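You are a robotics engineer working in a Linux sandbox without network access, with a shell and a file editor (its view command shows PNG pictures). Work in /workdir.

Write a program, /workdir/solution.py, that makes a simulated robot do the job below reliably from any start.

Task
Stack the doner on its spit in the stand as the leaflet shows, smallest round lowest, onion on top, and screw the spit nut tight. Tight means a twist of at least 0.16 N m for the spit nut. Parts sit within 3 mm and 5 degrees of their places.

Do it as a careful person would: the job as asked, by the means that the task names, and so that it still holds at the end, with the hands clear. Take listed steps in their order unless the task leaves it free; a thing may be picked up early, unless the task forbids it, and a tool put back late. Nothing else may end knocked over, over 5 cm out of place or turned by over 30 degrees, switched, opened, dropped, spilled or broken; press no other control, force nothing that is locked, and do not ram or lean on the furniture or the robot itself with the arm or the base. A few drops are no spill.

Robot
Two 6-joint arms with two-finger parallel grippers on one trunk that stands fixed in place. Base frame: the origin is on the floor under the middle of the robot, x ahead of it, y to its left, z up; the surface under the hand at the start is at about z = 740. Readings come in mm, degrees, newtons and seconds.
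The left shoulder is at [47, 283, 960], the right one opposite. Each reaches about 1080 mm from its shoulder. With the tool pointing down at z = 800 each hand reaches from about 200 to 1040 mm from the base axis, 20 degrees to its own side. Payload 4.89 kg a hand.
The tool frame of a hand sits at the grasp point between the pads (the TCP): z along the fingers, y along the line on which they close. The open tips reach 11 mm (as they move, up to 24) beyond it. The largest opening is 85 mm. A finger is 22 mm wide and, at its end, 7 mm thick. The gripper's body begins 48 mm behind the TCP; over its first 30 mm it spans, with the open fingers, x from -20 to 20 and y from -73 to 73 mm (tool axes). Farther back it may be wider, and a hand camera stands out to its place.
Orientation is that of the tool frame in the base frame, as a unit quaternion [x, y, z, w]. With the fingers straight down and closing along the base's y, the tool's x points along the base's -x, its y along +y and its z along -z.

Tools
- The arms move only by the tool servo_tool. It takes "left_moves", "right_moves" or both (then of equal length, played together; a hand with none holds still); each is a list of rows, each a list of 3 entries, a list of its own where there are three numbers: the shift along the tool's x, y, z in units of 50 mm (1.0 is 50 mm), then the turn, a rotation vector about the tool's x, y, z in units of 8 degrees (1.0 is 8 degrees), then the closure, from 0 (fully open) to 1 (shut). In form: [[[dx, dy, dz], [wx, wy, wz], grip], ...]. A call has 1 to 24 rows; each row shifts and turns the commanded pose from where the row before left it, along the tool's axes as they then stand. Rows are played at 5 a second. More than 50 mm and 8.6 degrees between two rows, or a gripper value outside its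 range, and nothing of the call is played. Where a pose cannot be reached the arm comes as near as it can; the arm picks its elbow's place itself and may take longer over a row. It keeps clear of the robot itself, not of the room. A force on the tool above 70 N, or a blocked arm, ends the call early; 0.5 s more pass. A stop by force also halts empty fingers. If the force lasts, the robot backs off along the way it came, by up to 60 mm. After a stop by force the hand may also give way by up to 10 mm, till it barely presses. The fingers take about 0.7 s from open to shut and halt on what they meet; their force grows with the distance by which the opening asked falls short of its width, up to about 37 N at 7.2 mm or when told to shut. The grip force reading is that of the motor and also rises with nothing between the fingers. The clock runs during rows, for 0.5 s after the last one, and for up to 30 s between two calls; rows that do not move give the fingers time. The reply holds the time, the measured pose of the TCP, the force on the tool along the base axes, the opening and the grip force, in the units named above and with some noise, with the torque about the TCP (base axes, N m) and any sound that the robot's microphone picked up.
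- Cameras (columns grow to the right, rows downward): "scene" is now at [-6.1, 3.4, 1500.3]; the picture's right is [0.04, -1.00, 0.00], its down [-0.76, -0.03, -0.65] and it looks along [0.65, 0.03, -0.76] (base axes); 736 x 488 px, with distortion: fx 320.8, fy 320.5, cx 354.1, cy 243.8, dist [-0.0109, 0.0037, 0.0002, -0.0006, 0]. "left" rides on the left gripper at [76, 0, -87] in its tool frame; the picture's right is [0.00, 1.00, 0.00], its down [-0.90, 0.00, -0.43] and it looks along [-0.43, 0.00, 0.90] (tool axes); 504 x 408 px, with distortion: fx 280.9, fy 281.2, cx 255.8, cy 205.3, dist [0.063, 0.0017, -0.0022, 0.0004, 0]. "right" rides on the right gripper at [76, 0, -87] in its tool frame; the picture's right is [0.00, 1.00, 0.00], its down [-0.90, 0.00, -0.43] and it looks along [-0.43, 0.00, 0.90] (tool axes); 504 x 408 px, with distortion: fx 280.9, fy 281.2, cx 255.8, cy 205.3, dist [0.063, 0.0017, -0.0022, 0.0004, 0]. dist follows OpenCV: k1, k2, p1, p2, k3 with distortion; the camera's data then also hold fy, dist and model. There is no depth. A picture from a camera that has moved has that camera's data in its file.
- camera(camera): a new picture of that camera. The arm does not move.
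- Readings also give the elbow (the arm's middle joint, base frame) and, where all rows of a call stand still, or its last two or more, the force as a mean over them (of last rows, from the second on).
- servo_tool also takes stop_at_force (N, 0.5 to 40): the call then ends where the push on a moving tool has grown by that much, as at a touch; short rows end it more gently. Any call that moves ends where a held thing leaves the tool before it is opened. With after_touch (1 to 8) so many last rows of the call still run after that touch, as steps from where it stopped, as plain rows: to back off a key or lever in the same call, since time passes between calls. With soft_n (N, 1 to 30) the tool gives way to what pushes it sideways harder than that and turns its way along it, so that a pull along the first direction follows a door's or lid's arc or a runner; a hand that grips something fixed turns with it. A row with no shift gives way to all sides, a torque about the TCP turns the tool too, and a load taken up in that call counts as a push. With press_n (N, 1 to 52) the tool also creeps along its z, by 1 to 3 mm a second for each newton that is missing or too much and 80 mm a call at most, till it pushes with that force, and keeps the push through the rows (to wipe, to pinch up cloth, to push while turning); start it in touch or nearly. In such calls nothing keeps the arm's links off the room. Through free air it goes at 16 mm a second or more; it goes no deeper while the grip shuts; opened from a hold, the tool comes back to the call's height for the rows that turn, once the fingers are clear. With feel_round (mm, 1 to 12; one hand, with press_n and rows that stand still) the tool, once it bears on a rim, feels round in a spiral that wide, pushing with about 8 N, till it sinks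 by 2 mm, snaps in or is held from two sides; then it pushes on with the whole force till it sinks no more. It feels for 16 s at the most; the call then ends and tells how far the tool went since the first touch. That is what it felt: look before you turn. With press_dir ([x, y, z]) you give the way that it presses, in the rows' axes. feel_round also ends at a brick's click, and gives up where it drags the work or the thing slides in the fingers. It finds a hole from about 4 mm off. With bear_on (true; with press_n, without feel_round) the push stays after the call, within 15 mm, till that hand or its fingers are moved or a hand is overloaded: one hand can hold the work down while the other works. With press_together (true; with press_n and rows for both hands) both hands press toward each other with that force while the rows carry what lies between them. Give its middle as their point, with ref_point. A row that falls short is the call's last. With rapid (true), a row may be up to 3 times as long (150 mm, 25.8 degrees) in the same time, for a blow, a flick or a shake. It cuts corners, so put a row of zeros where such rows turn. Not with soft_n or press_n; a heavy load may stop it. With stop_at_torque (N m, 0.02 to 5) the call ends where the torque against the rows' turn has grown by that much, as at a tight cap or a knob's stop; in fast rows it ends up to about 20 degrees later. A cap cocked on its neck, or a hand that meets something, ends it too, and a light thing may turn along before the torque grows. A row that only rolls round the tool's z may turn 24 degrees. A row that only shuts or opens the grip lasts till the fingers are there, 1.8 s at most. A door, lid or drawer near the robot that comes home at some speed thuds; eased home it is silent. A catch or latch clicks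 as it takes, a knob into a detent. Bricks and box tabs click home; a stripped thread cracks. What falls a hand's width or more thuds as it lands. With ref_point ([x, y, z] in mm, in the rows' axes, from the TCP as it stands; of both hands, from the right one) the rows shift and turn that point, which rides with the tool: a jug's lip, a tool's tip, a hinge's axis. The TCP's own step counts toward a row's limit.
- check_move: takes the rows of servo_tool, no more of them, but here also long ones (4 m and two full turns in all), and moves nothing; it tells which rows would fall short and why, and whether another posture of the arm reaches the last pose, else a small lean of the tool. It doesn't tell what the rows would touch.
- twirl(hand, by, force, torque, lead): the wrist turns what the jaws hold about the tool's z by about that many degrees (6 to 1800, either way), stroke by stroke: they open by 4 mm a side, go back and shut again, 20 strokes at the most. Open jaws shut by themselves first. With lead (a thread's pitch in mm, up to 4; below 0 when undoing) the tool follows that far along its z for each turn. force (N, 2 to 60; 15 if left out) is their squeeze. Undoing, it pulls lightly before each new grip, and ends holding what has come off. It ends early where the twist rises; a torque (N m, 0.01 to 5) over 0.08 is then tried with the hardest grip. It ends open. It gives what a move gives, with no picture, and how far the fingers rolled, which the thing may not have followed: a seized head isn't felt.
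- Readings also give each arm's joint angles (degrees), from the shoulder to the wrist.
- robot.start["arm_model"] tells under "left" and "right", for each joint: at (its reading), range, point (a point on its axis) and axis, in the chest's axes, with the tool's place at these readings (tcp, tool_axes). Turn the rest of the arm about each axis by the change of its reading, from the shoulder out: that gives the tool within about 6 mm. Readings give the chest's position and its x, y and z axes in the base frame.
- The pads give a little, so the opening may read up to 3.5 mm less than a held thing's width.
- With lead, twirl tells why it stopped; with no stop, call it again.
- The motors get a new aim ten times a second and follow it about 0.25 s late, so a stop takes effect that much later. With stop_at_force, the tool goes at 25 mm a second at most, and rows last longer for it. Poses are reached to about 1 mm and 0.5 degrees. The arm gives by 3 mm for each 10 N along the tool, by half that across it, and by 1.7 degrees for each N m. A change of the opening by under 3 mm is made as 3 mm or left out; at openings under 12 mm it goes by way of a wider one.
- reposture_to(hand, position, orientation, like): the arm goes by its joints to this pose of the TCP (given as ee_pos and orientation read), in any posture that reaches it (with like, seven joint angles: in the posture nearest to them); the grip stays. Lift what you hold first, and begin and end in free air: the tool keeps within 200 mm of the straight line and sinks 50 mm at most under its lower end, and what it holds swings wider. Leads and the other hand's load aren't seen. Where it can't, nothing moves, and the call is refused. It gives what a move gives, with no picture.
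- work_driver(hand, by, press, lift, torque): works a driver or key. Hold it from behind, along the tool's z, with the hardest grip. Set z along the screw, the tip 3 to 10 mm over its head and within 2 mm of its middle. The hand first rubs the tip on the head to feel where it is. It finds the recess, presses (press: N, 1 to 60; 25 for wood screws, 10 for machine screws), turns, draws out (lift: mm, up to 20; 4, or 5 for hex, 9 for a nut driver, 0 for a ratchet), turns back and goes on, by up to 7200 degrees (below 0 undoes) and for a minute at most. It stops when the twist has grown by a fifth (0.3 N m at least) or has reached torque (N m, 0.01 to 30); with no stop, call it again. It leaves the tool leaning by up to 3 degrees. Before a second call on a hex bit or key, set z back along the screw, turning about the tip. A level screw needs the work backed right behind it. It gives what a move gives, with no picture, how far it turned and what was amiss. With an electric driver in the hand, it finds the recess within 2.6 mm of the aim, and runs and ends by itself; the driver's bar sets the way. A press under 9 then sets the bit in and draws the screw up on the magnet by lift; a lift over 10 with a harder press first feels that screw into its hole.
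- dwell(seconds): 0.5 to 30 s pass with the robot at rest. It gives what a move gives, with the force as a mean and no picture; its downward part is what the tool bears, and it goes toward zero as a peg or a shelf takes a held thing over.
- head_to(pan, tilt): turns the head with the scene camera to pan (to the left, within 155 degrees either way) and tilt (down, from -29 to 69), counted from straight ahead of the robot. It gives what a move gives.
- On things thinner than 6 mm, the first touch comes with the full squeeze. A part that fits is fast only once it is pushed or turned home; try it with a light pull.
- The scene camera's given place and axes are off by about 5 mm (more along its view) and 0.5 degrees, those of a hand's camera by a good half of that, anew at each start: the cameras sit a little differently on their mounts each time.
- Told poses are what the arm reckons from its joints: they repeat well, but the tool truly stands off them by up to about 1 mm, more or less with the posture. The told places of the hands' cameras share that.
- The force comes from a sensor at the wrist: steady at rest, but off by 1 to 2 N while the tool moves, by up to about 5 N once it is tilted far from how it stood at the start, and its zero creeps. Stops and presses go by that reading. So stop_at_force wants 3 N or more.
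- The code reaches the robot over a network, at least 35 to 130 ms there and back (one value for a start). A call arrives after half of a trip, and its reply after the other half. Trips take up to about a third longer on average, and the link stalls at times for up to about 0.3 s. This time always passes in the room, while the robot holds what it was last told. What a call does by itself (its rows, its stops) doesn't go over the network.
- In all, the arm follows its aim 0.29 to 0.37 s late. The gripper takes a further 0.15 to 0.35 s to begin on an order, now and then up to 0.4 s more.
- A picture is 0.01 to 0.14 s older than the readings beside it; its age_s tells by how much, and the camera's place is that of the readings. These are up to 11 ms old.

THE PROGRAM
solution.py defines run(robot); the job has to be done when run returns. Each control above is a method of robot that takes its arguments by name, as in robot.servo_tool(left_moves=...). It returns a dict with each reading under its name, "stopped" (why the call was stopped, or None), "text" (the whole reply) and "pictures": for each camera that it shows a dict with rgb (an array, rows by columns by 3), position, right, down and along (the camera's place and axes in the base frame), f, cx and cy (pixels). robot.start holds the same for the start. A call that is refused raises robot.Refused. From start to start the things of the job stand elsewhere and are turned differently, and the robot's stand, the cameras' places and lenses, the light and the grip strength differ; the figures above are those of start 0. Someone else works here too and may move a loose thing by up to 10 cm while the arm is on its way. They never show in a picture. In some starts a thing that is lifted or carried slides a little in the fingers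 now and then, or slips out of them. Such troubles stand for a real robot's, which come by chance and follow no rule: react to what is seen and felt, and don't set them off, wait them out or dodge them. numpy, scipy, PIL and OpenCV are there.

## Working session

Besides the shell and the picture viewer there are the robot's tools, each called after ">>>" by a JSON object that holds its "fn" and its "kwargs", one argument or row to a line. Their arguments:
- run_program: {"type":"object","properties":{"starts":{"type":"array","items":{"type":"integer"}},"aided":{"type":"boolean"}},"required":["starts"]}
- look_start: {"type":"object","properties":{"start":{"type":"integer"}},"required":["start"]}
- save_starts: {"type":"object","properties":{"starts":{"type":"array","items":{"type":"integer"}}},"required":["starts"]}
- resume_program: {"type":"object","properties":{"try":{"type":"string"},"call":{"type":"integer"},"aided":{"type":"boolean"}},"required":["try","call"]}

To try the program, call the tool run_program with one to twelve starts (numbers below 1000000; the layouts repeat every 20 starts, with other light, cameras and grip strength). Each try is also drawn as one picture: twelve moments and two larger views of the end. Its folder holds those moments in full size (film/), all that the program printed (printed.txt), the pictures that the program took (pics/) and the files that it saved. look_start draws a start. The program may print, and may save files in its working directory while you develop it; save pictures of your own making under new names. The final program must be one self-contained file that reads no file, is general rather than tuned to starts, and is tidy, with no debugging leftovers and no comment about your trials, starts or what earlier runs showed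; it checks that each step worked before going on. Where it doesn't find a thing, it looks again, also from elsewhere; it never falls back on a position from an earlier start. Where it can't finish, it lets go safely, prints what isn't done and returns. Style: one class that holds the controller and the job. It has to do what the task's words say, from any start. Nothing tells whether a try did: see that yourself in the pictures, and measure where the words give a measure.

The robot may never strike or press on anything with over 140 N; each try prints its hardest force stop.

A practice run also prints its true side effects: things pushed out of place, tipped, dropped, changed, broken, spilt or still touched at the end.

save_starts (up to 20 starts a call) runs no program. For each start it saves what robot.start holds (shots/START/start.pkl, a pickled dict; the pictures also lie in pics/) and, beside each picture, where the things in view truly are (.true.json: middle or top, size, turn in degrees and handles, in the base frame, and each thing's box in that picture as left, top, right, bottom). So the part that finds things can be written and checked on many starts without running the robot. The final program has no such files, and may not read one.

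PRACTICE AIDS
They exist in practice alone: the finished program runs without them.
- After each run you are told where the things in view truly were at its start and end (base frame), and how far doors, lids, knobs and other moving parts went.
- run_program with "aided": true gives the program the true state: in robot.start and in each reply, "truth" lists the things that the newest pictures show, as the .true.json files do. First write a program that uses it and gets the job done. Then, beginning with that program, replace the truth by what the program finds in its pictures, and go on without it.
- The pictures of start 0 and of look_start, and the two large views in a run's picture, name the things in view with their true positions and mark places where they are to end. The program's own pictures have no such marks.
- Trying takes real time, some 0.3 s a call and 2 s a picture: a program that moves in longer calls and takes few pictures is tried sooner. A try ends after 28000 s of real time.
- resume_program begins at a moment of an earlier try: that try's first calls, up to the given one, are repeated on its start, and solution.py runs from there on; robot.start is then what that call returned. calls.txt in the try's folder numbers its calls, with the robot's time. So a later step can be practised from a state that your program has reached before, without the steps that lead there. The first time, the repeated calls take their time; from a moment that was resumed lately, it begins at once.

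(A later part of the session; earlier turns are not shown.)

View /workdir/v/all0.png

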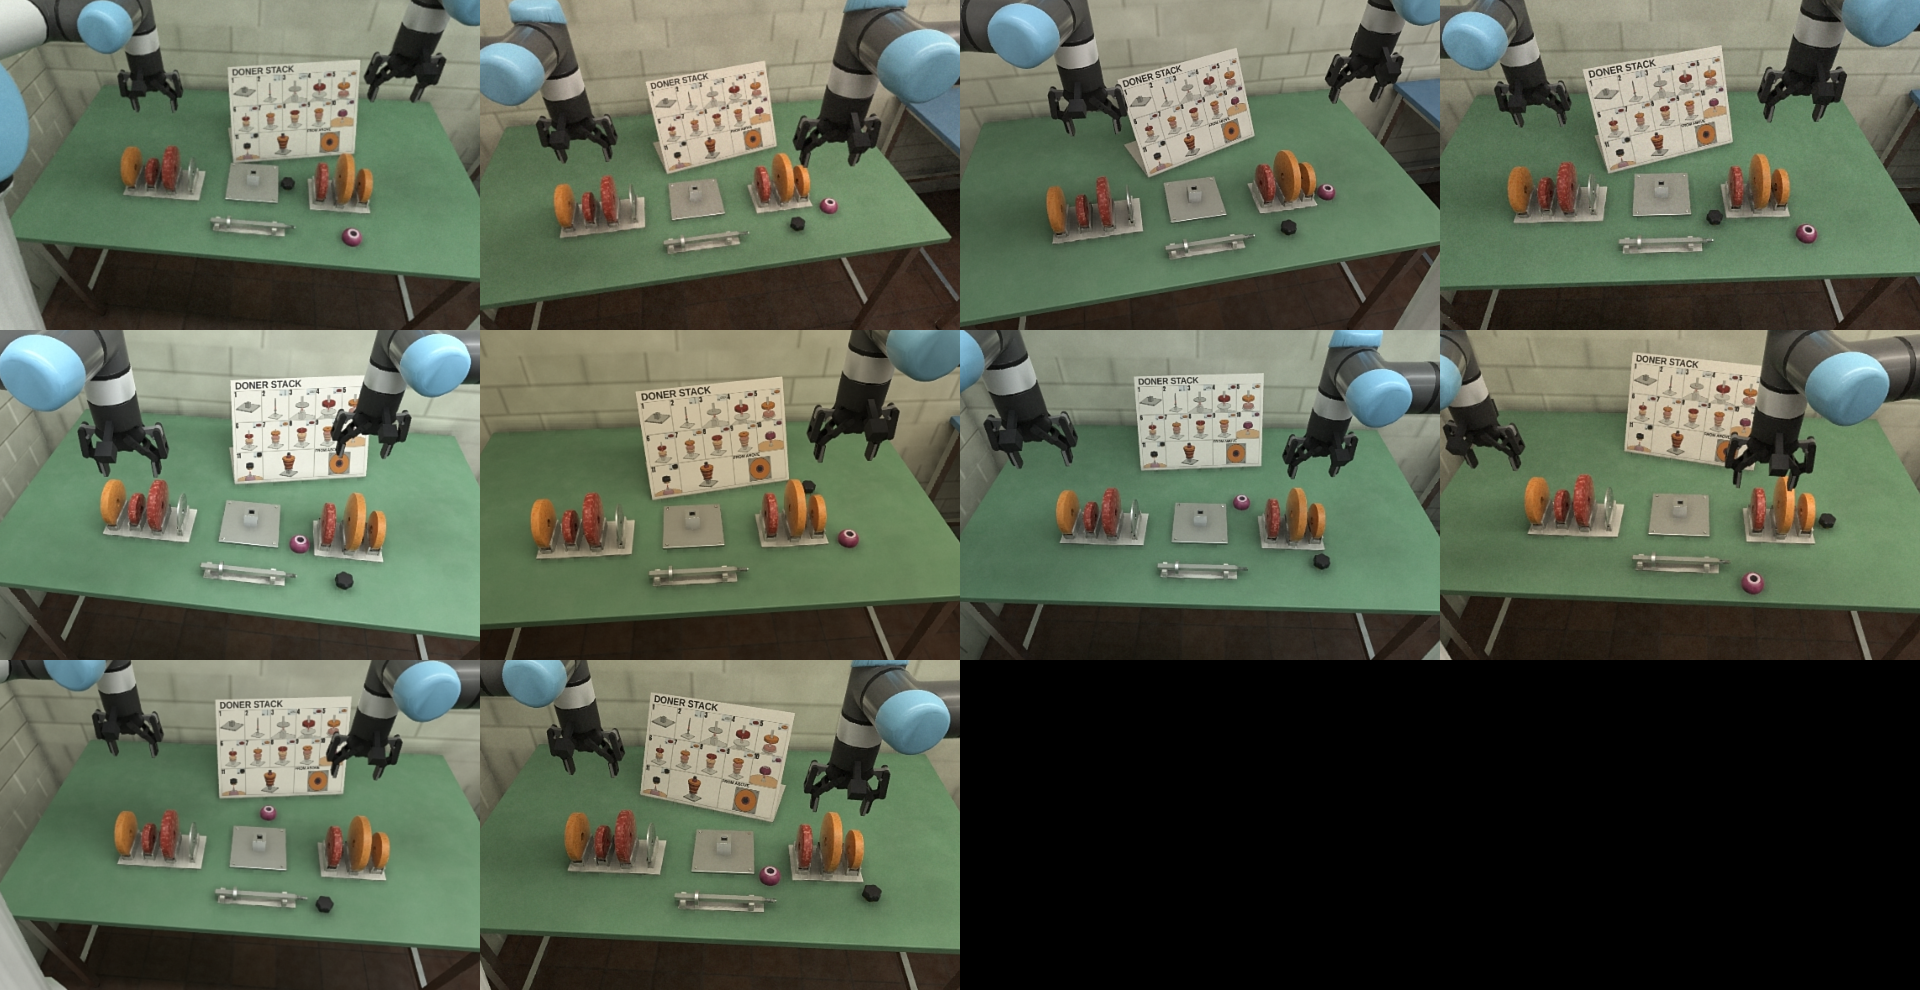

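View /workdir/v/all1.png

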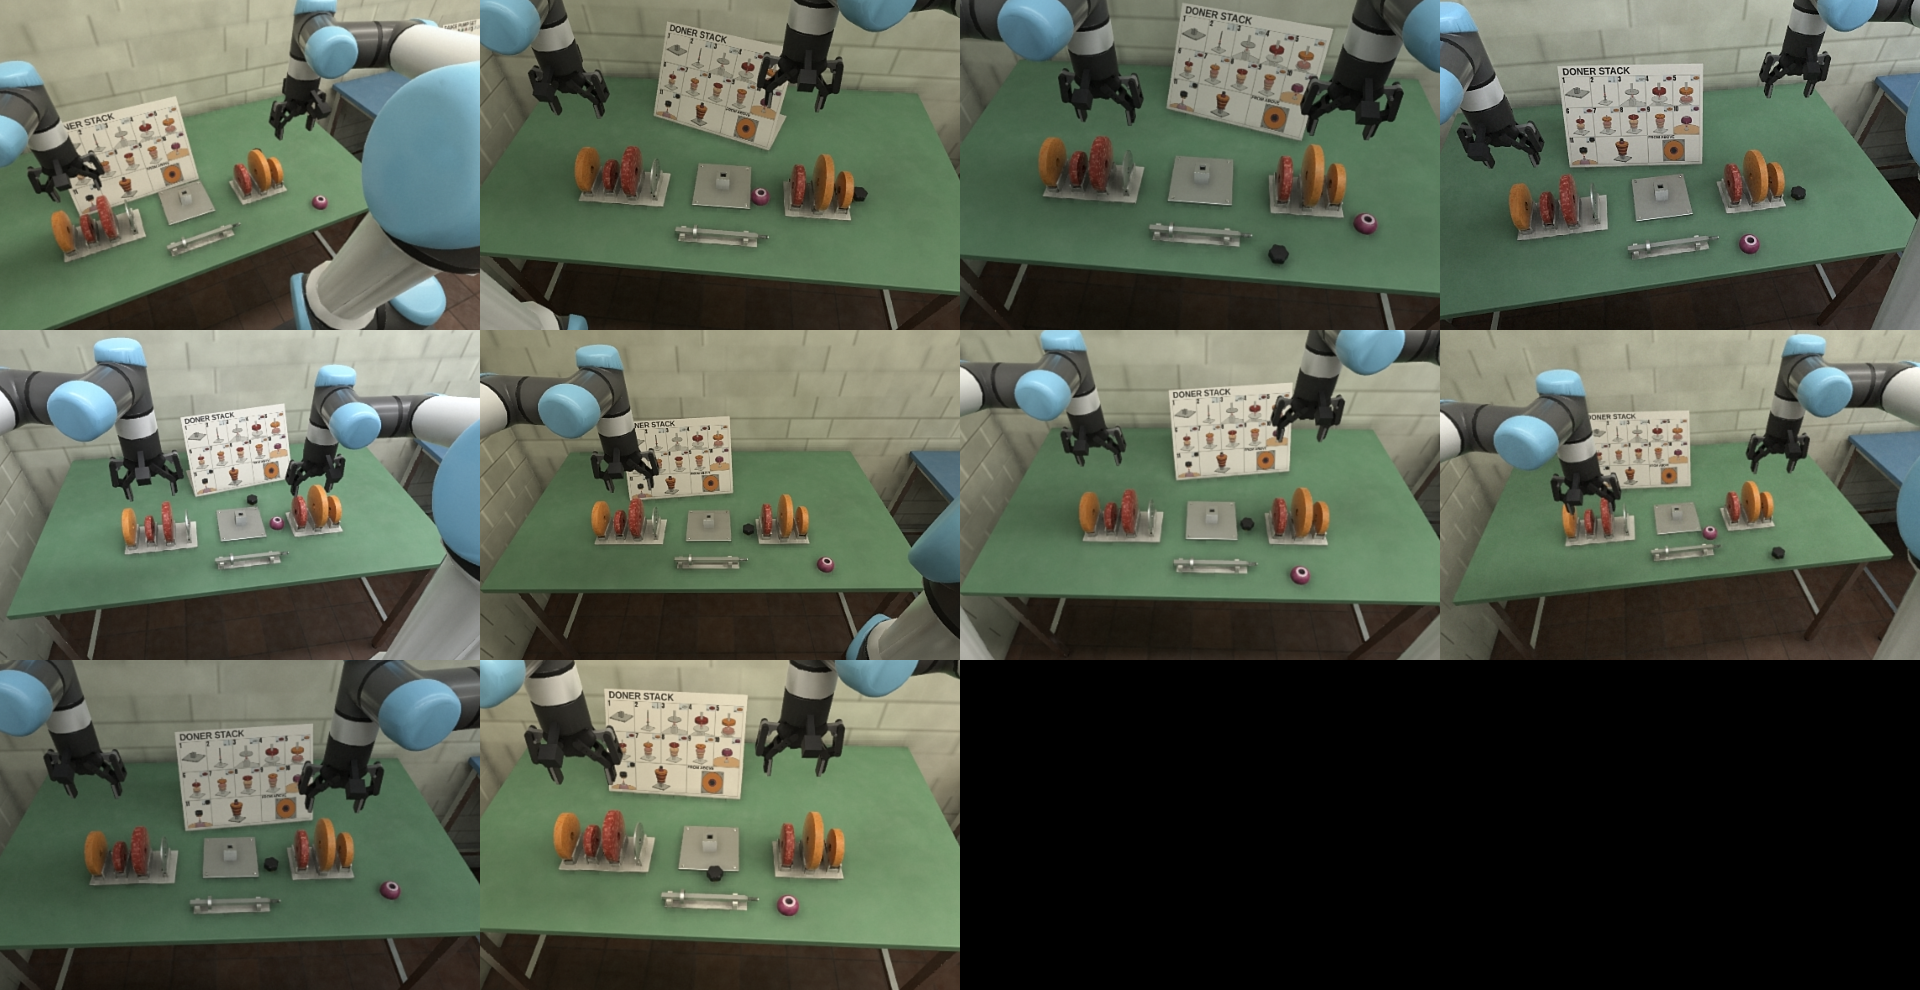

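```bash
cd /workdir; cat > tab.py <<'E'
import json,pickle,numpy as np
for s in range(20):
    T={}
    for c in ('scene','left','right'):
        for t in json.load(open(f'shots/{s}/pics/000_{c}.true.json'))['things']: T[t['name']]=t
    d=pickle.load(open(f'shots/{s}/start.pkl','rb'))
    print('start',s,'L',d['left_ee_pos'],'R',d['right_ee_pos'],d['head pan, tilt'], 'f',d['pictures']['scene']['f'],d['pictures']['left']['f'],d['pictures']['right']['f'],d['pictures']['scene']['rgb'].shape,d['pictures']['left']['rgb'].shape, d['pictures']['scene']['position'])
    o=np.array(T['doner spit']['centre']); a=np.radians(T['doner spit']['yaw']-90)
    R=np.array([[np.cos(a),np.sin(a),0],[-np.sin(a),np.cos(a),0],[0,0,1]])
    for n,t in T.items():
        if s<3 or n in('doner spit','spit nut','cored onion half','leaflet','large lamb round','large chicken round'):
            print('   ',n.ljust(22),t['centre'],t['size'],t['yaw'],t['tilt'],t['foot_top_z'],np.round(R@(np.array(t['centre'])-o)))
E
python3 tab.py
```

```text
start 0 L [682.6, 226.4, 1029.1] R [633.2, -324.2, 1098.5] [2.4, 49.4] f 320.8 280.9 280.9 (488, 736, 3) (408, 504, 3) [  -6.1    3.4 1500.3]
    doner spit             [517.0, -25.0, 768.0] [36.0, 36.0, 234.0] 86.0 90 [750.0, 786.0] [0. 0. 0.]
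    spit plate             [680.0, 157.0, 795.0] [100.0, 100.0, 4.0] -4.0 90 [736.0, 854.0] [150. 193.  27.]
    small lamb round       [689.0, 281.0, 789.0] [88.0, 88.0, 22.0] -4.0 90 [737.0, 841.0] [150. 317.  21.]
    small chicken round    [644.0, -350.0, 795.0] [100.0, 100.0, 22.0] -4.0 90 [736.0, 854.0] [ 149. -315.   27.]
    medium lamb round      [653.0, -226.0, 801.0] [112.0, 112.0, 22.0] -4.0 90 [735.0, 867.0] [ 150. -191.   33.]
    medium chicken round   [694.0, 343.0, 807.0] [124.0, 124.0, 22.0] -4.0 90 [734.0, 880.0] [151. 379.  39.]
    large lamb round       [685.0, 219.0, 813.0] [136.0, 136.0, 22.0] -4.0 90 [733.0, 893.0] [151. 255.  45.]
    large chicken round    [648.0, -288.0, 819.0] [148.0, 148.0, 22.0] -4.0 90 [732.0, 906.0] [ 149. -253.   51.]
    cored onion half       [494.0, -298.0, 753.0] [54.0, 54.0, 26.0] 0.0 0 [740.0, 766.0] [  -4. -274.  -15.]
    spit nut               [683.0, -137.0, 754.0] [42.0, 42.0, 28.0] -92.0 0 [740.0, 767.0] [ 173. -100.  -14.]
    leaflet                [909.0, -159.0, 873.0] [420.0, 193.0, 265.0] -82.0 0 [740.0, 1005.0] [ 400. -106.  105.]
start 1 L [583.9, 242.3, 1055.7] R [503.4, -246.9, 1090.8] [-2.6, 44.9] f 341.1 280.9 280.9 (488, 736, 3) (408, 504, 3) [  -2.3   -3.8 1506.6]
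    doner spit             [578.0, -8.0, 768.0] [36.0, 36.0, 234.0] 97.0 90 [750.0, 786.0] [0. 0. 0.]
    spit plate             [704.0, 201.0, 795.0] [100.0, 100.0, 4.0] 7.0 90 [736.0, 854.0] [151. 192.  27.]
    small lamb round       [690.0, 324.0, 789.0] [88.0, 88.0, 22.0] 7.0 90 [737.0, 841.0] [152. 316.  21.]
    small chicken round    [764.0, -304.0, 795.0] [100.0, 100.0, 22.0] 7.0 90 [736.0, 854.0] [ 149. -316.   27.]
    medium lamb round      [749.0, -180.0, 801.0] [112.0, 112.0, 22.0] 7.0 90 [735.0, 867.0] [ 149. -192.   33.]
    medium chicken round   [683.0, 386.0, 807.0] [124.0, 124.0, 22.0] 7.0 90 [734.0, 880.0] [152. 378.  39.]
    large lamb round       [697.0, 263.0, 813.0] [136.0, 136.0, 22.0] 7.0 90 [733.0, 893.0] [151. 254.  45.]
    large chicken round    [756.0, -242.0, 819.0] [148.0, 148.0, 22.0] 7.0 90 [732.0, 906.0] [ 148. -254.   51.]
    cored onion half       [699.0, -384.0, 753.0] [54.0, 54.0, 26.0] -84.0 0 [740.0, 766.0] [  74. -388.  -15.]
    spit nut               [627.0, -271.0, 754.0] [42.0, 42.0, 28.0] 100.0 0 [740.0, 767.0] [  17. -267.  -14.]
start 2 L [620.0, 145.3, 1064.3] R [652.1, -421.3, 1096.0] [-5.0, 46.3] f 348.6 280.9 280.9 (488, 736, 3) (408, 504, 3) [  -3.6   -7.2 1504.6]
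    doner spit             [522.0, -100.0, 768.0] [36.0, 36.0, 234.0] 96.0 90 [750.0, 786.0] [0. 0. 0.]
    spit plate             [652.0, 107.0, 795.0] [100.0, 100.0, 4.0] 6.0 90 [736.0, 854.0] [151. 192.  27.]
    small lamb round       [639.0, 231.0, 789.0] [88.0, 88.0, 22.0] 6.0 90 [737.0, 841.0] [151. 317.  21.]
    small chicken round    [704.0, -398.0, 795.0] [100.0, 100.0, 22.0] 6.0 90 [736.0, 854.0] [ 150. -315.   27.]
    medium lamb round      [691.0, -275.0, 801.0] [112.0, 112.0, 22.0] 6.0 90 [735.0, 867.0] [ 150. -192.   33.]
    medium chicken round   [632.0, 292.0, 807.0] [124.0, 124.0, 22.0] 6.0 90 [734.0, 880.0] [150. 378.  39.]
    large lamb round       [645.0, 169.0, 813.0] [136.0, 136.0, 22.0] 6.0 90 [733.0, 893.0] [150. 255.  45.]
    large chicken round    [698.0, -336.0, 819.0] [148.0, 148.0, 22.0] 6.0 90 [732.0, 906.0] [ 150. -253.   51.]
    cored onion half       [691.0, -471.0, 753.0] [54.0, 54.0, 26.0] 89.0 0 [740.0, 766.0] [ 129. -387.  -15.]
    spit nut               [563.0, -318.0, 754.0] [42.0, 42.0, 28.0] 164.0 0 [740.0, 767.0] [  18. -221.  -14.]
start 3 L [659.7, 271.6, 1017.9] R [557.3, -249.2, 1100.7] [-1.5, 48.2] f 353.9 280.9 280.9 (488, 736, 3) (408, 504, 3) [  -5.1   -2.1 1501.9]
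    doner spit             [498.0, -2.0, 768.0] [36.0, 36.0, 234.0] 90.0 90 [750.0, 786.0] [0. 0. 0.]
    large lamb round       [647.0, 253.0, 813.0] [136.0, 136.0, 22.0] 0.0 90 [733.0, 893.0] [149. 255.  45.]
    large chicken round    [649.0, -255.0, 819.0] [148.0, 148.0, 22.0] 0.0 90 [732.0, 906.0] [ 151. -253.   51.]
    cored onion half       [525.0, -369.0, 753.0] [54.0, 54.0, 26.0] 94.0 0 [740.0, 766.0] [  27. -367.  -15.]
    spit nut               [579.0, -134.0, 754.0] [42.0, 42.0, 28.0] -151.0 0 [740.0, 767.0] [  81. -132.  -14.]
    leaflet                [923.0, -1.0, 873.0] [420.0, 193.0, 265.0] -71.0 0 [740.0, 1005.0] [425.   1. 105.]
start 4 L [523.5, 199.4, 1066.6] R [632.0, -259.9, 1035.2] [0.8, 48.0] f 365.1 280.9 280.9 (488, 736, 3) (408, 504, 3) [-4.9000e+00  1.2000e+00  1.5022e+03]
    doner spit             [510.0, -27.0, 768.0] [36.0, 36.0, 234.0] 84.0 90 [750.0, 786.0] [0. 0. 0.]
    large lamb round       [687.0, 210.0, 813.0] [136.0, 136.0, 22.0] -6.0 90 [733.0, 893.0] [151. 254.  45.]
    large chicken round    [632.0, -295.0, 819.0] [148.0, 148.0, 22.0] -6.0 90 [732.0, 906.0] [ 149. -254.   51.]
    cored onion half       [613.0, -165.0, 753.0] [54.0, 54.0, 26.0] -159.0 0 [740.0, 766.0] [ 117. -126.  -15.]
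    spit nut               [495.0, -260.0, 754.0] [42.0, 42.0, 28.0] 120.0 0 [740.0, 767.0] [   9. -233.  -14.]
    leaflet                [972.0, -189.0, 873.0] [420.0, 193.0, 265.0] -84.0 0 [740.0, 1005.0] [ 476. -113.  105.]
start 5 L [384.7, 614.3, 1011.5] R [583.8, -280.7, 1089.6] [-3.5, 45.0] f 398.1 280.9 280.9 (488, 736, 3) (408, 504, 3) [  -2.3   -5.1 1506.6]
    doner spit             [587.0, -7.0, 768.0] [36.0, 36.0, 234.0] 90.0 90 [750.0, 786.0] [0. 0. 0.]
    large lamb round       [736.0, 248.0, 813.0] [136.0, 136.0, 22.0] 0.0 90 [733.0, 893.0] [149. 255.  45.]
    large chicken round    [738.0, -260.0, 819.0] [148.0, 148.0, 22.0] 0.0 90 [732.0, 906.0] [ 151. -253.   51.]
    cored onion half       [688.0, -402.0, 753.0] [54.0, 54.0, 26.0] 71.0 0 [740.0, 766.0] [ 101. -395.  -15.]
    spit nut               [895.0, -343.0, 754.0] [42.0, 42.0, 28.0] -98.0 0 [740.0, 767.0] [ 308. -336.  -14.]
start 6 L [554.3, 239.8, 1097.7] R [575.7, -316.4, 1014.0] [-4.6, 47.6] f 344.8 280.9 280.9 (488, 736, 3) (408, 504, 3) [  -4.7   -6.5 1502.8]
    doner spit             [511.0, -68.0, 768.0] [36.0, 36.0, 234.0] 83.0 90 [750.0, 786.0] [0. 0. 0.]
    large lamb round       [689.0, 168.0, 813.0] [136.0, 136.0, 22.0] -7.0 90 [733.0, 893.0] [148. 256.  45.]
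    large chicken round    [631.0, -336.0, 819.0] [148.0, 148.0, 22.0] -7.0 90 [732.0, 906.0] [ 152. -251.   51.]
    cored onion half       [761.0, -216.0, 753.0] [54.0, 54.0, 26.0] 137.0 0 [740.0, 766.0] [ 266. -116.  -15.]
    spit nut               [512.0, -388.0, 754.0] [42.0, 42.0, 28.0] -134.0 0 [740.0, 767.0] [  40. -317.  -14.]
start 7 L [620.2, 453.7, 998.2] R [552.2, -93.7, 1048.0] [5.6, 46.2] f 393.4 280.9 280.9 (488, 736, 3) (408, 504, 3) [  -3.5    8.1 1504.8]
    doner spit             [583.0, 55.0, 768.0] [36.0, 36.0, 234.0] 93.0 90 [750.0, 786.0] [0. 0. 0.]
    large lamb round       [720.0, 317.0, 813.0] [136.0, 136.0, 22.0] 3.0 90 [733.0, 893.0] [151. 254.  45.]
    large chicken round    [746.0, -190.0, 819.0] [148.0, 148.0, 22.0] 3.0 90 [732.0, 906.0] [ 150. -253.   51.]
    cored onion half       [548.0, -116.0, 753.0] [54.0, 54.0, 26.0] -168.0 0 [740.0, 766.0] [ -44. -169.  -15.]
    spit nut               [764.0, -321.0, 754.0] [42.0, 42.0, 28.0] -87.0 0 [740.0, 767.0] [ 161. -385.  -14.]
start 8 L [653.1, 294.9, 1039.5] R [639.3, -214.9, 1022.0] [4.5, 50.4] f 331.9 280.9 280.9 (488, 736, 3) (408, 504, 3) [  -7.4    6.3 1498.9]
    doner spit             [458.0, -23.0, 768.0] [36.0, 36.0, 234.0] 91.0 90 [750.0, 786.0] [0. 0. 0.]
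    large lamb round       [605.0, 233.0, 813.0] [136.0, 136.0, 22.0] 1.0 90 [733.0, 893.0] [151. 253.  45.]
    large chicken round    [611.0, -275.0, 819.0] [148.0, 148.0, 22.0] 1.0 90 [732.0, 906.0] [ 149. -255.   51.]
    cored onion half       [780.0, -37.0, 753.0] [54.0, 54.0, 26.0] -129.0 0 [740.0, 766.0] [322. -20. -15.]
    spit nut               [452.0, -186.0, 754.0] [42.0, 42.0, 28.0] -93.0 0 [740.0, 767.0] [  -9. -163.  -14.]
    leaflet                [967.0, -67.0, 873.0] [420.0, 193.0, 265.0] -82.0 0 [740.0, 1005.0] [508. -53. 105.]
start 9 L [674.3, 358.2, 1026.8] R [637.0, -149.6, 1010.8] [7.4, 45.4] f 400.6 280.9 280.9 (488, 736, 3) (408, 504, 3) [  -3.2   10.6 1505.9]
    doner spit             [575.0, 63.0, 768.0] [36.0, 36.0, 234.0] 95.0 90 [750.0, 786.0] [0. 0. 0.]
    large lamb round       [704.0, 329.0, 813.0] [136.0, 136.0, 22.0] 5.0 90 [733.0, 893.0] [152. 254.  45.]
    large chicken round    [745.0, -177.0, 819.0] [148.0, 148.0, 22.0] 5.0 90 [732.0, 906.0] [ 148. -254.   51.]
    cored onion half       [678.0, -39.0, 753.0] [54.0, 54.0, 26.0] 21.0 0 [740.0, 766.0] [  94. -111.  -15.]
    spit nut               [647.0, -281.0, 754.0] [42.0, 42.0, 28.0] 159.0 0 [740.0, 767.0] [  42. -349.  -14.]
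    leaflet                [1022.0, 148.0, 873.0] [420.0, 193.0, 265.0] -101.0 0 [740.0, 1005.0] [453.  46. 105.]
start 10 L [591.7, 87.5, 998.3] R [490.7, -454.6, 1065.8] [-26.0, 46.8] f 294.9 280.9 280.9 (488, 736, 3) (408, 504, 3) [ -12.1  -36.1 1504. ]
    doner spit             [495.0, -183.0, 768.0] [36.0, 36.0, 234.0] 87.0 90 [750.0, 786.0] [0. 0. 0.]
    large lamb round       [659.0, 64.0, 813.0] [136.0, 136.0, 22.0] -3.0 90 [733.0, 893.0] [151. 255.  45.]
    large chicken round    [631.0, -444.0, 819.0] [148.0, 148.0, 22.0] -3.0 90 [732.0, 906.0] [ 149. -254.   51.]
    cored onion half       [462.0, -593.0, 753.0] [54.0, 54.0, 26.0] -139.0 0 [740.0, 766.0] [ -11. -411.  -15.]
    spit nut               [785.0, -526.0, 754.0] [42.0, 42.0, 28.0] 105.0 0 [740.0, 767.0] [ 308. -327.  -14.]
    leaflet                [859.0, -57.0, 873.0] [420.0, 193.0, 265.0] -90.0 0 [740.0, 1005.0] [357. 145. 105.]
start 11 L [544.8, 370.8, 1045.4] R [556.1, -70.4, 1097.1] [7.7, 50.5] f 344.0 280.9 280.9 (488, 736, 3) (408, 504, 3) [  -7.9   10.5 1498.8]
    doner spit             [455.0, 52.0, 768.0] [36.0, 36.0, 234.0] 92.0 90 [750.0, 786.0] [0. 0. 0.]
    large lamb round       [596.0, 311.0, 813.0] [136.0, 136.0, 22.0] 2.0 90 [733.0, 893.0] [150. 254.  45.]
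    large chicken round    [613.0, -196.0, 819.0] [148.0, 148.0, 22.0] 2.0 90 [732.0, 906.0] [ 149. -253.   51.]
    cored onion half       [603.0, -42.0, 753.0] [54.0, 54.0, 26.0] -22.0 0 [740.0, 766.0] [145. -99. -15.]
    spit nut               [639.0, -314.0, 754.0] [42.0, 42.0, 28.0] -29.0 0 [740.0, 767.0] [ 171. -372.  -14.]
start 12 L [564.4, 243.0, 1021.3] R [531.0, -180.2, 1061.6] [6.7, 50.3] f 387.2 280.9 280.9 (488, 736, 3) (408, 504, 3) [  -7.5    9.3 1499. ]
    doner spit             [493.0, 51.0, 768.0] [36.0, 36.0, 234.0] 92.0 90 [750.0, 786.0] [0. 0. 0.]
    large lamb round       [635.0, 311.0, 813.0] [136.0, 136.0, 22.0] 2.0 90 [733.0, 893.0] [151. 255.  45.]
    large chicken round    [651.0, -197.0, 819.0] [148.0, 148.0, 22.0] 2.0 90 [732.0, 906.0] [ 149. -253.   51.]
    cored onion half       [577.0, -334.0, 753.0] [54.0, 54.0, 26.0] 74.0 0 [740.0, 766.0] [  71. -388.  -15.]
    spit nut               [462.0, -126.0, 754.0] [42.0, 42.0, 28.0] -32.0 0 [740.0, 767.0] [ -37. -176.  -14.]
start 13 L [519.1, 313.0, 1015.7] R [687.6, -296.8, 1057.6] [-1.7, 49.5] f 340.3 280.9 280.9 (488, 736, 3) (408, 504, 3) [  -6.3   -2.4 1500.1]
    doner spit             [464.0, -19.0, 768.0] [36.0, 36.0, 234.0] 97.0 90 [750.0, 786.0] [0. 0. 0.]
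    large lamb round       [583.0, 252.0, 813.0] [136.0, 136.0, 22.0] 7.0 90 [733.0, 893.0] [151. 254.  45.]
    large chicken round    [643.0, -253.0, 819.0] [148.0, 148.0, 22.0] 7.0 90 [732.0, 906.0] [ 149. -254.   51.]
    cored onion half       [468.0, -217.0, 753.0] [54.0, 54.0, 26.0] 57.0 0 [740.0, 766.0] [ -20. -197.  -15.]
    spit nut               [630.0, -390.0, 754.0] [42.0, 42.0, 28.0] -76.0 0 [740.0, 767.0] [ 120. -388.  -14.]
start 14 L [558.7, 46.2, 1084.7] R [573.3, -352.9, 1014.8] [-12.3, 44.3] f 307.5 280.9 280.9 (488, 736, 3) (408, 504, 3) [  -3.5  -17.9 1507.5]
    doner spit             [584.0, -205.0, 768.0] [36.0, 36.0, 234.0] 85.0 90 [750.0, 786.0] [0. 0. 0.]
    large lamb round       [753.0, 37.0, 813.0] [136.0, 136.0, 22.0] -5.0 90 [733.0, 893.0] [147. 256.  45.]
    large chicken round    [713.0, -469.0, 819.0] [148.0, 148.0, 22.0] -5.0 90 [732.0, 906.0] [ 152. -252.   51.]
    cored onion half       [731.0, -337.0, 753.0] [54.0, 54.0, 26.0] 103.0 0 [740.0, 766.0] [ 158. -119.  -15.]
    spit nut               [870.0, -282.0, 754.0] [42.0, 42.0, 28.0] 167.0 0 [740.0, 767.0] [292. -52. -14.]
start 15 L [597.8, 147.5, 1070.7] R [371.2, -637.0, 1041.2] [-5.5, 44.3] f 294.7 280.9 280.9 (488, 736, 3) (408, 504, 3) [  -1.9   -8.1 1507.7]
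    doner spit             [593.0, -44.0, 768.0] [36.0, 36.0, 234.0] 85.0 90 [750.0, 786.0] [0. 0. 0.]
    large lamb round       [766.0, 196.0, 813.0] [136.0, 136.0, 22.0] -5.0 90 [733.0, 893.0] [151. 254.  45.]
    large chicken round    [720.0, -310.0, 819.0] [148.0, 148.0, 22.0] -5.0 90 [732.0, 906.0] [ 150. -254.   51.]
    cored onion half       [554.0, -412.0, 753.0] [54.0, 54.0, 26.0] -104.0 0 [740.0, 766.0] [  -7. -370.  -15.]
    spit nut               [728.0, -190.0, 754.0] [42.0, 42.0, 28.0] 50.0 0 [740.0, 767.0] [ 147. -134.  -14.]
start 16 L [627.6, 232.9, 1001.7] R [599.7, -254.1, 1084.8] [-1.4, 50.8] f 309.1 280.9 280.9 (488, 736, 3) (408, 504, 3) [  -7.5   -1.9 1498.4]
    doner spit             [463.0, -63.0, 768.0] [36.0, 36.0, 234.0] 88.0 90 [750.0, 786.0] [0. 0. 0.]
    large lamb round       [623.0, 186.0, 813.0] [136.0, 136.0, 22.0] -2.0 90 [733.0, 893.0] [151. 254.  45.]
    large chicken round    [602.0, -322.0, 819.0] [148.0, 148.0, 22.0] -2.0 90 [732.0, 906.0] [ 148. -254.   51.]
    cored onion half       [431.0, -298.0, 753.0] [54.0, 54.0, 26.0] 36.0 0 [740.0, 766.0] [ -24. -236.  -15.]
    spit nut               [613.0, -172.0, 754.0] [42.0, 42.0, 28.0] 138.0 0 [740.0, 767.0] [ 154. -104.  -14.]
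    leaflet                [952.0, -144.0, 873.0] [420.0, 193.0, 265.0] -85.0 0 [740.0, 1005.0] [492. -64. 105.]
start 17 L [533.7, 172.1, 1045.8] R [646.2, -282.8, 1071.7] [-1.9, 43.5] f 300.7 280.9 280.9 (488, 736, 3) (408, 504, 3) [-9.0000e-01 -2.9000e+00  1.5088e+03]
    doner spit             [641.0, -67.0, 768.0] [36.0, 36.0, 234.0] 95.0 90 [750.0, 786.0] [0. 0. 0.]
    large lamb round       [768.0, 200.0, 813.0] [136.0, 136.0, 22.0] 5.0 90 [733.0, 893.0] [150. 255.  45.]
    large chicken round    [813.0, -306.0, 819.0] [148.0, 148.0, 22.0] 5.0 90 [732.0, 906.0] [ 151. -253.   51.]
    cored onion half       [731.0, -157.0, 753.0] [54.0, 54.0, 26.0] -135.0 0 [740.0, 766.0] [ 82. -98. -15.]
    spit nut               [623.0, -369.0, 754.0] [42.0, 42.0, 28.0] 155.0 0 [740.0, 767.0] [ -44. -299.  -14.]
start 18 L [579.1, 311.6, 1068.9] R [532.6, -174.6, 1075.8] [1.0, 47.2] f 344.6 280.9 280.9 (488, 736, 3) (408, 504, 3) [-4.1000e+00  1.5000e+00  1.5034e+03]
    doner spit             [516.0, 19.0, 768.0] [36.0, 36.0, 234.0] 93.0 90 [750.0, 786.0] [0. 0. 0.]
    large lamb round       [653.0, 281.0, 813.0] [136.0, 136.0, 22.0] 3.0 90 [733.0, 893.0] [151. 254.  45.]
    large chicken round    [679.0, -226.0, 819.0] [148.0, 148.0, 22.0] 3.0 90 [732.0, 906.0] [ 150. -253.   51.]
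    cored onion half       [576.0, -404.0, 753.0] [54.0, 54.0, 26.0] 99.0 0 [740.0, 766.0] [  38. -426.  -15.]
    spit nut               [657.0, -82.0, 754.0] [42.0, 42.0, 28.0] 107.0 0 [740.0, 767.0] [ 136. -108.  -14.]
start 19 L [504.2, 244.6, 1103.2] R [545.5, -129.5, 1095.4] [1.7, 49.5] f 366.8 280.9 280.9 (488, 736, 3) (408, 504, 3) [  -6.2    2.4 1500.2]
    doner spit             [478.0, 27.0, 768.0] [36.0, 36.0, 234.0] 89.0 90 [750.0, 786.0] [0. 0. 0.]
    large lamb round       [634.0, 278.0, 813.0] [136.0, 136.0, 22.0] -1.0 90 [733.0, 893.0] [152. 254.  45.]
    large chicken round    [622.0, -230.0, 819.0] [148.0, 148.0, 22.0] -1.0 90 [732.0, 906.0] [ 148. -254.   51.]
    cored onion half       [472.0, -163.0, 753.0] [54.0, 54.0, 26.0] 46.0 0 [740.0, 766.0] [  -3. -190.  -15.]
    spit nut               [560.0, 16.0, 754.0] [42.0, 42.0, 28.0] -85.0 0 [740.0, 767.0] [ 82. -10. -14.]
```

```bash
cd /workdir; mkdir -p dev; cat > dev/base.py <<'E'
import numpy as np, cv2, pickle
from scipy.spatial.transform import Rotation as Rot
np.set_printoptions(precision=2, suppress=True, linewidth=200)
DOWN = np.array([[-1.,0,0],[0,1,0],[0,0,-1]])
def rz(a): return Rot.from_euler('z',a,degrees=True).as_matrix()
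def ry(a): return Rot.from_euler('y',a,degrees=True).as_matrix()
def rx(a): return Rot.from_euler('x',a,degrees=True).as_matrix()
class B:
    def __init__(s, robot):
        s.robot=robot; s.last=robot.start; s.grip={h:(0.0 if robot.start[h+'_width']>80 else 1.0) for h in('left','right')}; s.n=0; s.log=[]
    def pose(s,h):
        return np.array(s.last[h+'_ee_pos'],float), Rot.from_quat(s.last[h+'_orientation']).as_matrix()
    def rows(s,p0,R0,p1,R1,g,step=40,turn=8):
        rv=Rot.from_matrix(R0.T@R1).as_rotvec(degrees=True)
        n=int(max(1,np.ceil(np.linalg.norm(p1-p0)/step),np.ceil(np.linalg.norm(rv)/turn)))
        out=[];R=R0
        for i in range(n):
            out.append([list(R.T@(p1-p0)/n/50),list(rv/n/8),g])
            R=R@Rot.from_rotvec(rv/n,degrees=True).as_matrix()
        return out
    def servo(s,h,rows,**k):
        for i in range(0,len(rows),24):
            s.last=s.robot.servo_tool(**{h+'_moves':rows[i:i+24]},**k)
            if s.last['stopped']: print('STOP',s.last['stopped']); break
        return s.last
    def move(s,h,p,R=None,g=None,step=40,turn=8,**k):
        p0,R0=s.pose(h)
        if R is None: R=R0
        if g is not None: s.grip[h]=g
        p=np.array(p,float)
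        s.servo(h,s.rows(p0,R0,p,R,s.grip[h],step,turn),**k)
        q,Q=s.pose(h)
        print(h,'t',s.last['time_s'],'at',q,'err',q-p,'%.2f'%np.degrees(Rot.from_matrix(Q.T@R).magnitude()),'F',s.last[h+'_contact_force'],'T',s.last[h+'_wrist_torque'],'w',s.last[h+'_width'],s.last[h+'_finger_force'],'J',s.last[h+'_joint angles'])
        return s.last
    def shot(s,c,name=None):
        r=s.robot.camera(camera=c); p=r['pictures'][c]
        s.n+=1
        name=name or 'shot%02d'%s.n
        pickle.dump(dict(pic=p,r={k:v for k,v in r.items() if k!='pictures'}),open(name+'.pkl','wb'))
        return p
    def look(s,h,cam,target,up=(0,0,1),name=None):
        cam=np.array(cam,float); a=np.array(target,float)-cam; a/=np.linalg.norm(a)
        up=np.array(up,float); d=-(up-a*(up@a)); d/=np.linalg.norm(d); r=np.cross(d,a)
        C=np.array([r,d,a]).T
        Ct=np.array([[0,1,0],[-.903,0,-.4295],[-.4295,0,.903]]).T
        R=Rot.from_matrix(C@Ct.T).as_matrix()
        s.move(h,cam-R@np.array([76,0,-87]),R)
        return s.shot(h,name)
E
cat dev/base.py > solution.py; cat >> solution.py <<'E'
def run(robot):
    b=B(robot)
    print(robot.start.get('truth'))
    r=b.move('right',[560,-200,1050],DOWN)
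    print(r['text']); print(r.keys(), r['pictures'].keys())
    b.move('left',[560,330,1050],DOWN)
    # leaflet
    b.move('right',[640,-20,1050],DOWN)
    b.look('right',[620,-70,1100],[900,0,880],up=(0,0,-1),name='leaf0')
    b.look('right',[690,-150,1070],[930,-90,940],up=(0,0,-1),name='leaf1')
    b.look('right',[650,20,1070],[880,90,940],up=(0,0,-1),name='leaf2')
    b.look('right',[640,0,970],[860,60,830],up=(0,0,-1),name='leaf3')
    b.look('right',[680,-130,1000],[910,-80,830],up=(0,0,-1),name='leaf4')
    b.move('right',[640,-20,1000],DOWN)
    b.move('right',[648,-2,850],DOWN); b.shot('right','stand')
    b.move('right',[498,-2,850],DOWN); b.shot('right','spit')
    b.move('right',[498,70,810],DOWN); b.shot('right','spitfoot')
    b.move('right',[498,-90,810],DOWN); b.shot('right','spittop')
    b.move('right',[520,-134,830],DOWN); b.shot('right','nut')
    b.move('right',[500,-134,950],DOWN)
    b.move('right',[525,-369,950],DOWN)
    b.move('right',[525,-369,820],DOWN); b.shot('right','onion')
    b.move('right',[525,-369,1000],DOWN)
    b.move('left',[648,120,1000],DOWN)
    b.look('left',[648,20,950],[648,190,795],up=(0,0,-1),name='plate')
    b.move('left',[648,200,1050],DOWN)
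    b.look('left',[420,260,940],[648,260,780],up=(0,0,-1),name='rack')
    b.move('left',[648,400,1100],DOWN)
    b.look('left',[648,560,950],[648,380,795],up=(0,0,-1),name='round')
E
```

```text
(no output)
```

>>> {"fn": "run_program", "kwargs": {
  "starts": [3],
  "aided": true
}}

```text
start 3: the program ran to its end; ended at 45 s after 38 calls; force stops 0; side effects: none; picture: runs/003_start3/film.png
truly, at the start (base frame, mm): doner spit middle [498.0, -2.0, 768.0], turned 90.0 degrees; spit plate middle [647.0, 191.0, 795.0], turned 0.0 degrees; small lamb round middle [647.0, 315.0, 789.0], turned 0.0 degrees; small chicken round middle [649.0, -317.0, 795.0], turned 0.0 degrees; medium lamb round middle [648.0, -193.0, 801.0], turned 0.0 degrees; medium chicken round middle [647.0, 377.0, 807.0], turned 0.0 degrees; large lamb round middle [647.0, 253.0, 813.0], turned 0.0 degrees; large chicken round middle [649.0, -255.0, 819.0], turned 0.0 degrees; cored onion half middle [525.0, -369.0, 753.0], turned 94.0 degrees; spit nut middle [579.0, -134.0, 754.0], turned -151.0 degrees; leaflet middle [923.0, -1.0, 873.0], turned -71.0 degrees
truly, at the end (base frame, mm): doner spit middle [498.0, -2.0, 768.0], turned 90.0 degrees; spit plate middle [647.0, 191.0, 795.0], turned 0.0 degrees; small lamb round middle [647.0, 315.0, 789.0], turned 0.0 degrees; small chicken round middle [649.0, -317.0, 795.0], turned 0.0 degrees; medium lamb round middle [648.0, -193.0, 801.0], turned 0.0 degrees; medium chicken round middle [647.0, 377.0, 807.0], turned 0.0 degrees; large lamb round middle [647.0, 253.0, 813.0], turned 0.0 degrees; large chicken round middle [649.0, -255.0, 819.0], turned 0.0 degrees; cored onion half middle [525.0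, -369.0, 753.0], turned 94.0 degrees; spit nut middle [579.0, -134.0, 754.0], turned -151.0 degrees
 0.43 F [0.8, -0.2, 0.2] T [0.04, 0.1, -0.01] w 85.2 0.1 J [23.9, 29.5, 0.0, 73.5, 103.2, 90.4, 24.0]
right t 17.2 at [647.6  -1.9 849. ] err [-0.4  0.1 -1. ] 0.43 F [0.2, 0.3, 0.1] T [-0.04, 0.01, 0.01] w 85.2 0.1 J [24.7, 39.5, 0.0, 80.4, 119.6, 90.0, 24.8]
right t 18.8 at [497.6  -2.8 850.5] err [-0.4 -0.8  0.5] 0.50 F [0.5, 0.2, -0.1] T [-0.03, 0.07, 0.01] w 85.2 0.1 J [30.7, 26.0, 0.0, 103.6, 129.9, 89.8, 30.3]
right t 20.2 at [498.1  70.7 810.2] err [0.1 0.7 0.2] 0.23 F [0.7, -0.6, -0.1] T [0.09, 0.08, 0.0] w 85.2 0.1 J [36.4, 35.4, 0.0, 95.0, 130.2, 89.9, 36.5]
right t 21.9 at [498.  -90.6 810.1] err [ 0.  -0.6  0.1] 0.41 F [0.8, 1.0, 0.2] T [-0.15, 0.1, 0.0] w 85.2 0.1 J [22.7, 24.2, 0.0, 114.7, 138.9, 89.7, 22.7]
right t 23.1 at [ 520.  -133.8  830.4] err [0.  0.2 0.4] 0.41 F [0.2, 0.3, 1.1] T [-0.05, 0.03, 0.0] w 85.2 0.1 J [17.7, 21.3, 0.0, 115.1, 136.5, 90.4, 17.7]
right t 24.7 at [ 499.5 -133.9  949.9] err [-0.5  0.1 -0.1] 0.34 F [1.1, 0.0, 0.2] T [0.01, 0.15, 0.0] w 85.2 0.0 J [18.1, 8.5, 0.0, 110.3, 118.9, 89.8, 18.2]
right t 26.6 at [ 525.1 -369.3  950.8] err [ 0.1 -0.3  0.8] 0.11 F [0.5, 0.0, 0.0] T [0.0, 0.07, 0.0] w 85.2 0.1 J [-10.5, 0.9, 0.0, 118.5, 119.3, 89.9, -10.5]
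right t 28.1 at [ 525.3 -369.4  820.3] err [ 0.3 -0.4  0.3] 0.58 F [0.7, -0.6, 0.5] T [0.09, 0.09, 0.01] w 85.2 0.0 J [-10.1, 14.6, 0.0, 127.5, 142.4, 90.5, -10.1]
right t 29.9 at [ 525.2 -369.2 1000.6] err [ 0.2 -0.2  0.6] 0.11 F [0.5, 0.2, -0.7] T [-0.04, 0.06, -0.01] w 85.2 0.0 J [-10.4, -2.3, 0.0, 113.6, 111.3, 90.1, -10.3]
left t 31.9 at [648.  119.9 999.8] err [ 0.  -0.1 -0.2] 0.16 F [0.5, 0.5, -0.3] T [-0.07, 0.11, -0.01] w 85.2 0.0 J [15.3, 23.5, 0.0, 82.4, 105.8, 90.1, 15.3]
left t 35.0 at [648.4 124.3 898.2] err [0.4  1.06 0.03] 0.18 F [0.8, -3.1, -0.3] T [0.4, 0.11, 0.05] w 85.2 0.0 J [22.4, 34.5, 0.0, 81.7, 107.4, 110.5, 114.1]
left t 38.2 at [ 648.1  199.6 1050.7] err [ 0.1 -0.4  0.7] 0.00 F [-0.1, -0.2, 0.0] T [0.01, 0.02, -0.01] w 85.2 0.0 J [8.2, 17.6, 0.0, 83.1, 100.6, 90.0, 8.2]
left t 40.1 at [528.7 260.4 901.6] err [-0.29  0.4  -0.11] 0.26 F [1.0, -1.0, 0.7] T [0.12, 0.19, 0.06] w 85.2 0.0 J [4.0, 6.2, 0.0, 138.5, 174.2, 91.8, 3.4]
left t 42.3 at [ 647.7  399.8 1099.9] err [-0.3 -0.2 -0.1] 0.16 F [0.4, 0.1, -0.6] T [-0.02, 0.06, -0.01] w 85.2 0.1 J [-11.2, 11.1, 0.0, 84.0, 95.2, 90.0, -11.2]
left t 45.4 at [647.7 454.8 901.4] err [-0.3  -0.53  0.28] 0.47 F [0.2, 3.4, 0.6] T [-0.4, 0.04, 0.0] w 85.2 0.1 J [-25.6, 22.1, 0.0, 100.6, 111.8, 68.6, -117.3]
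```

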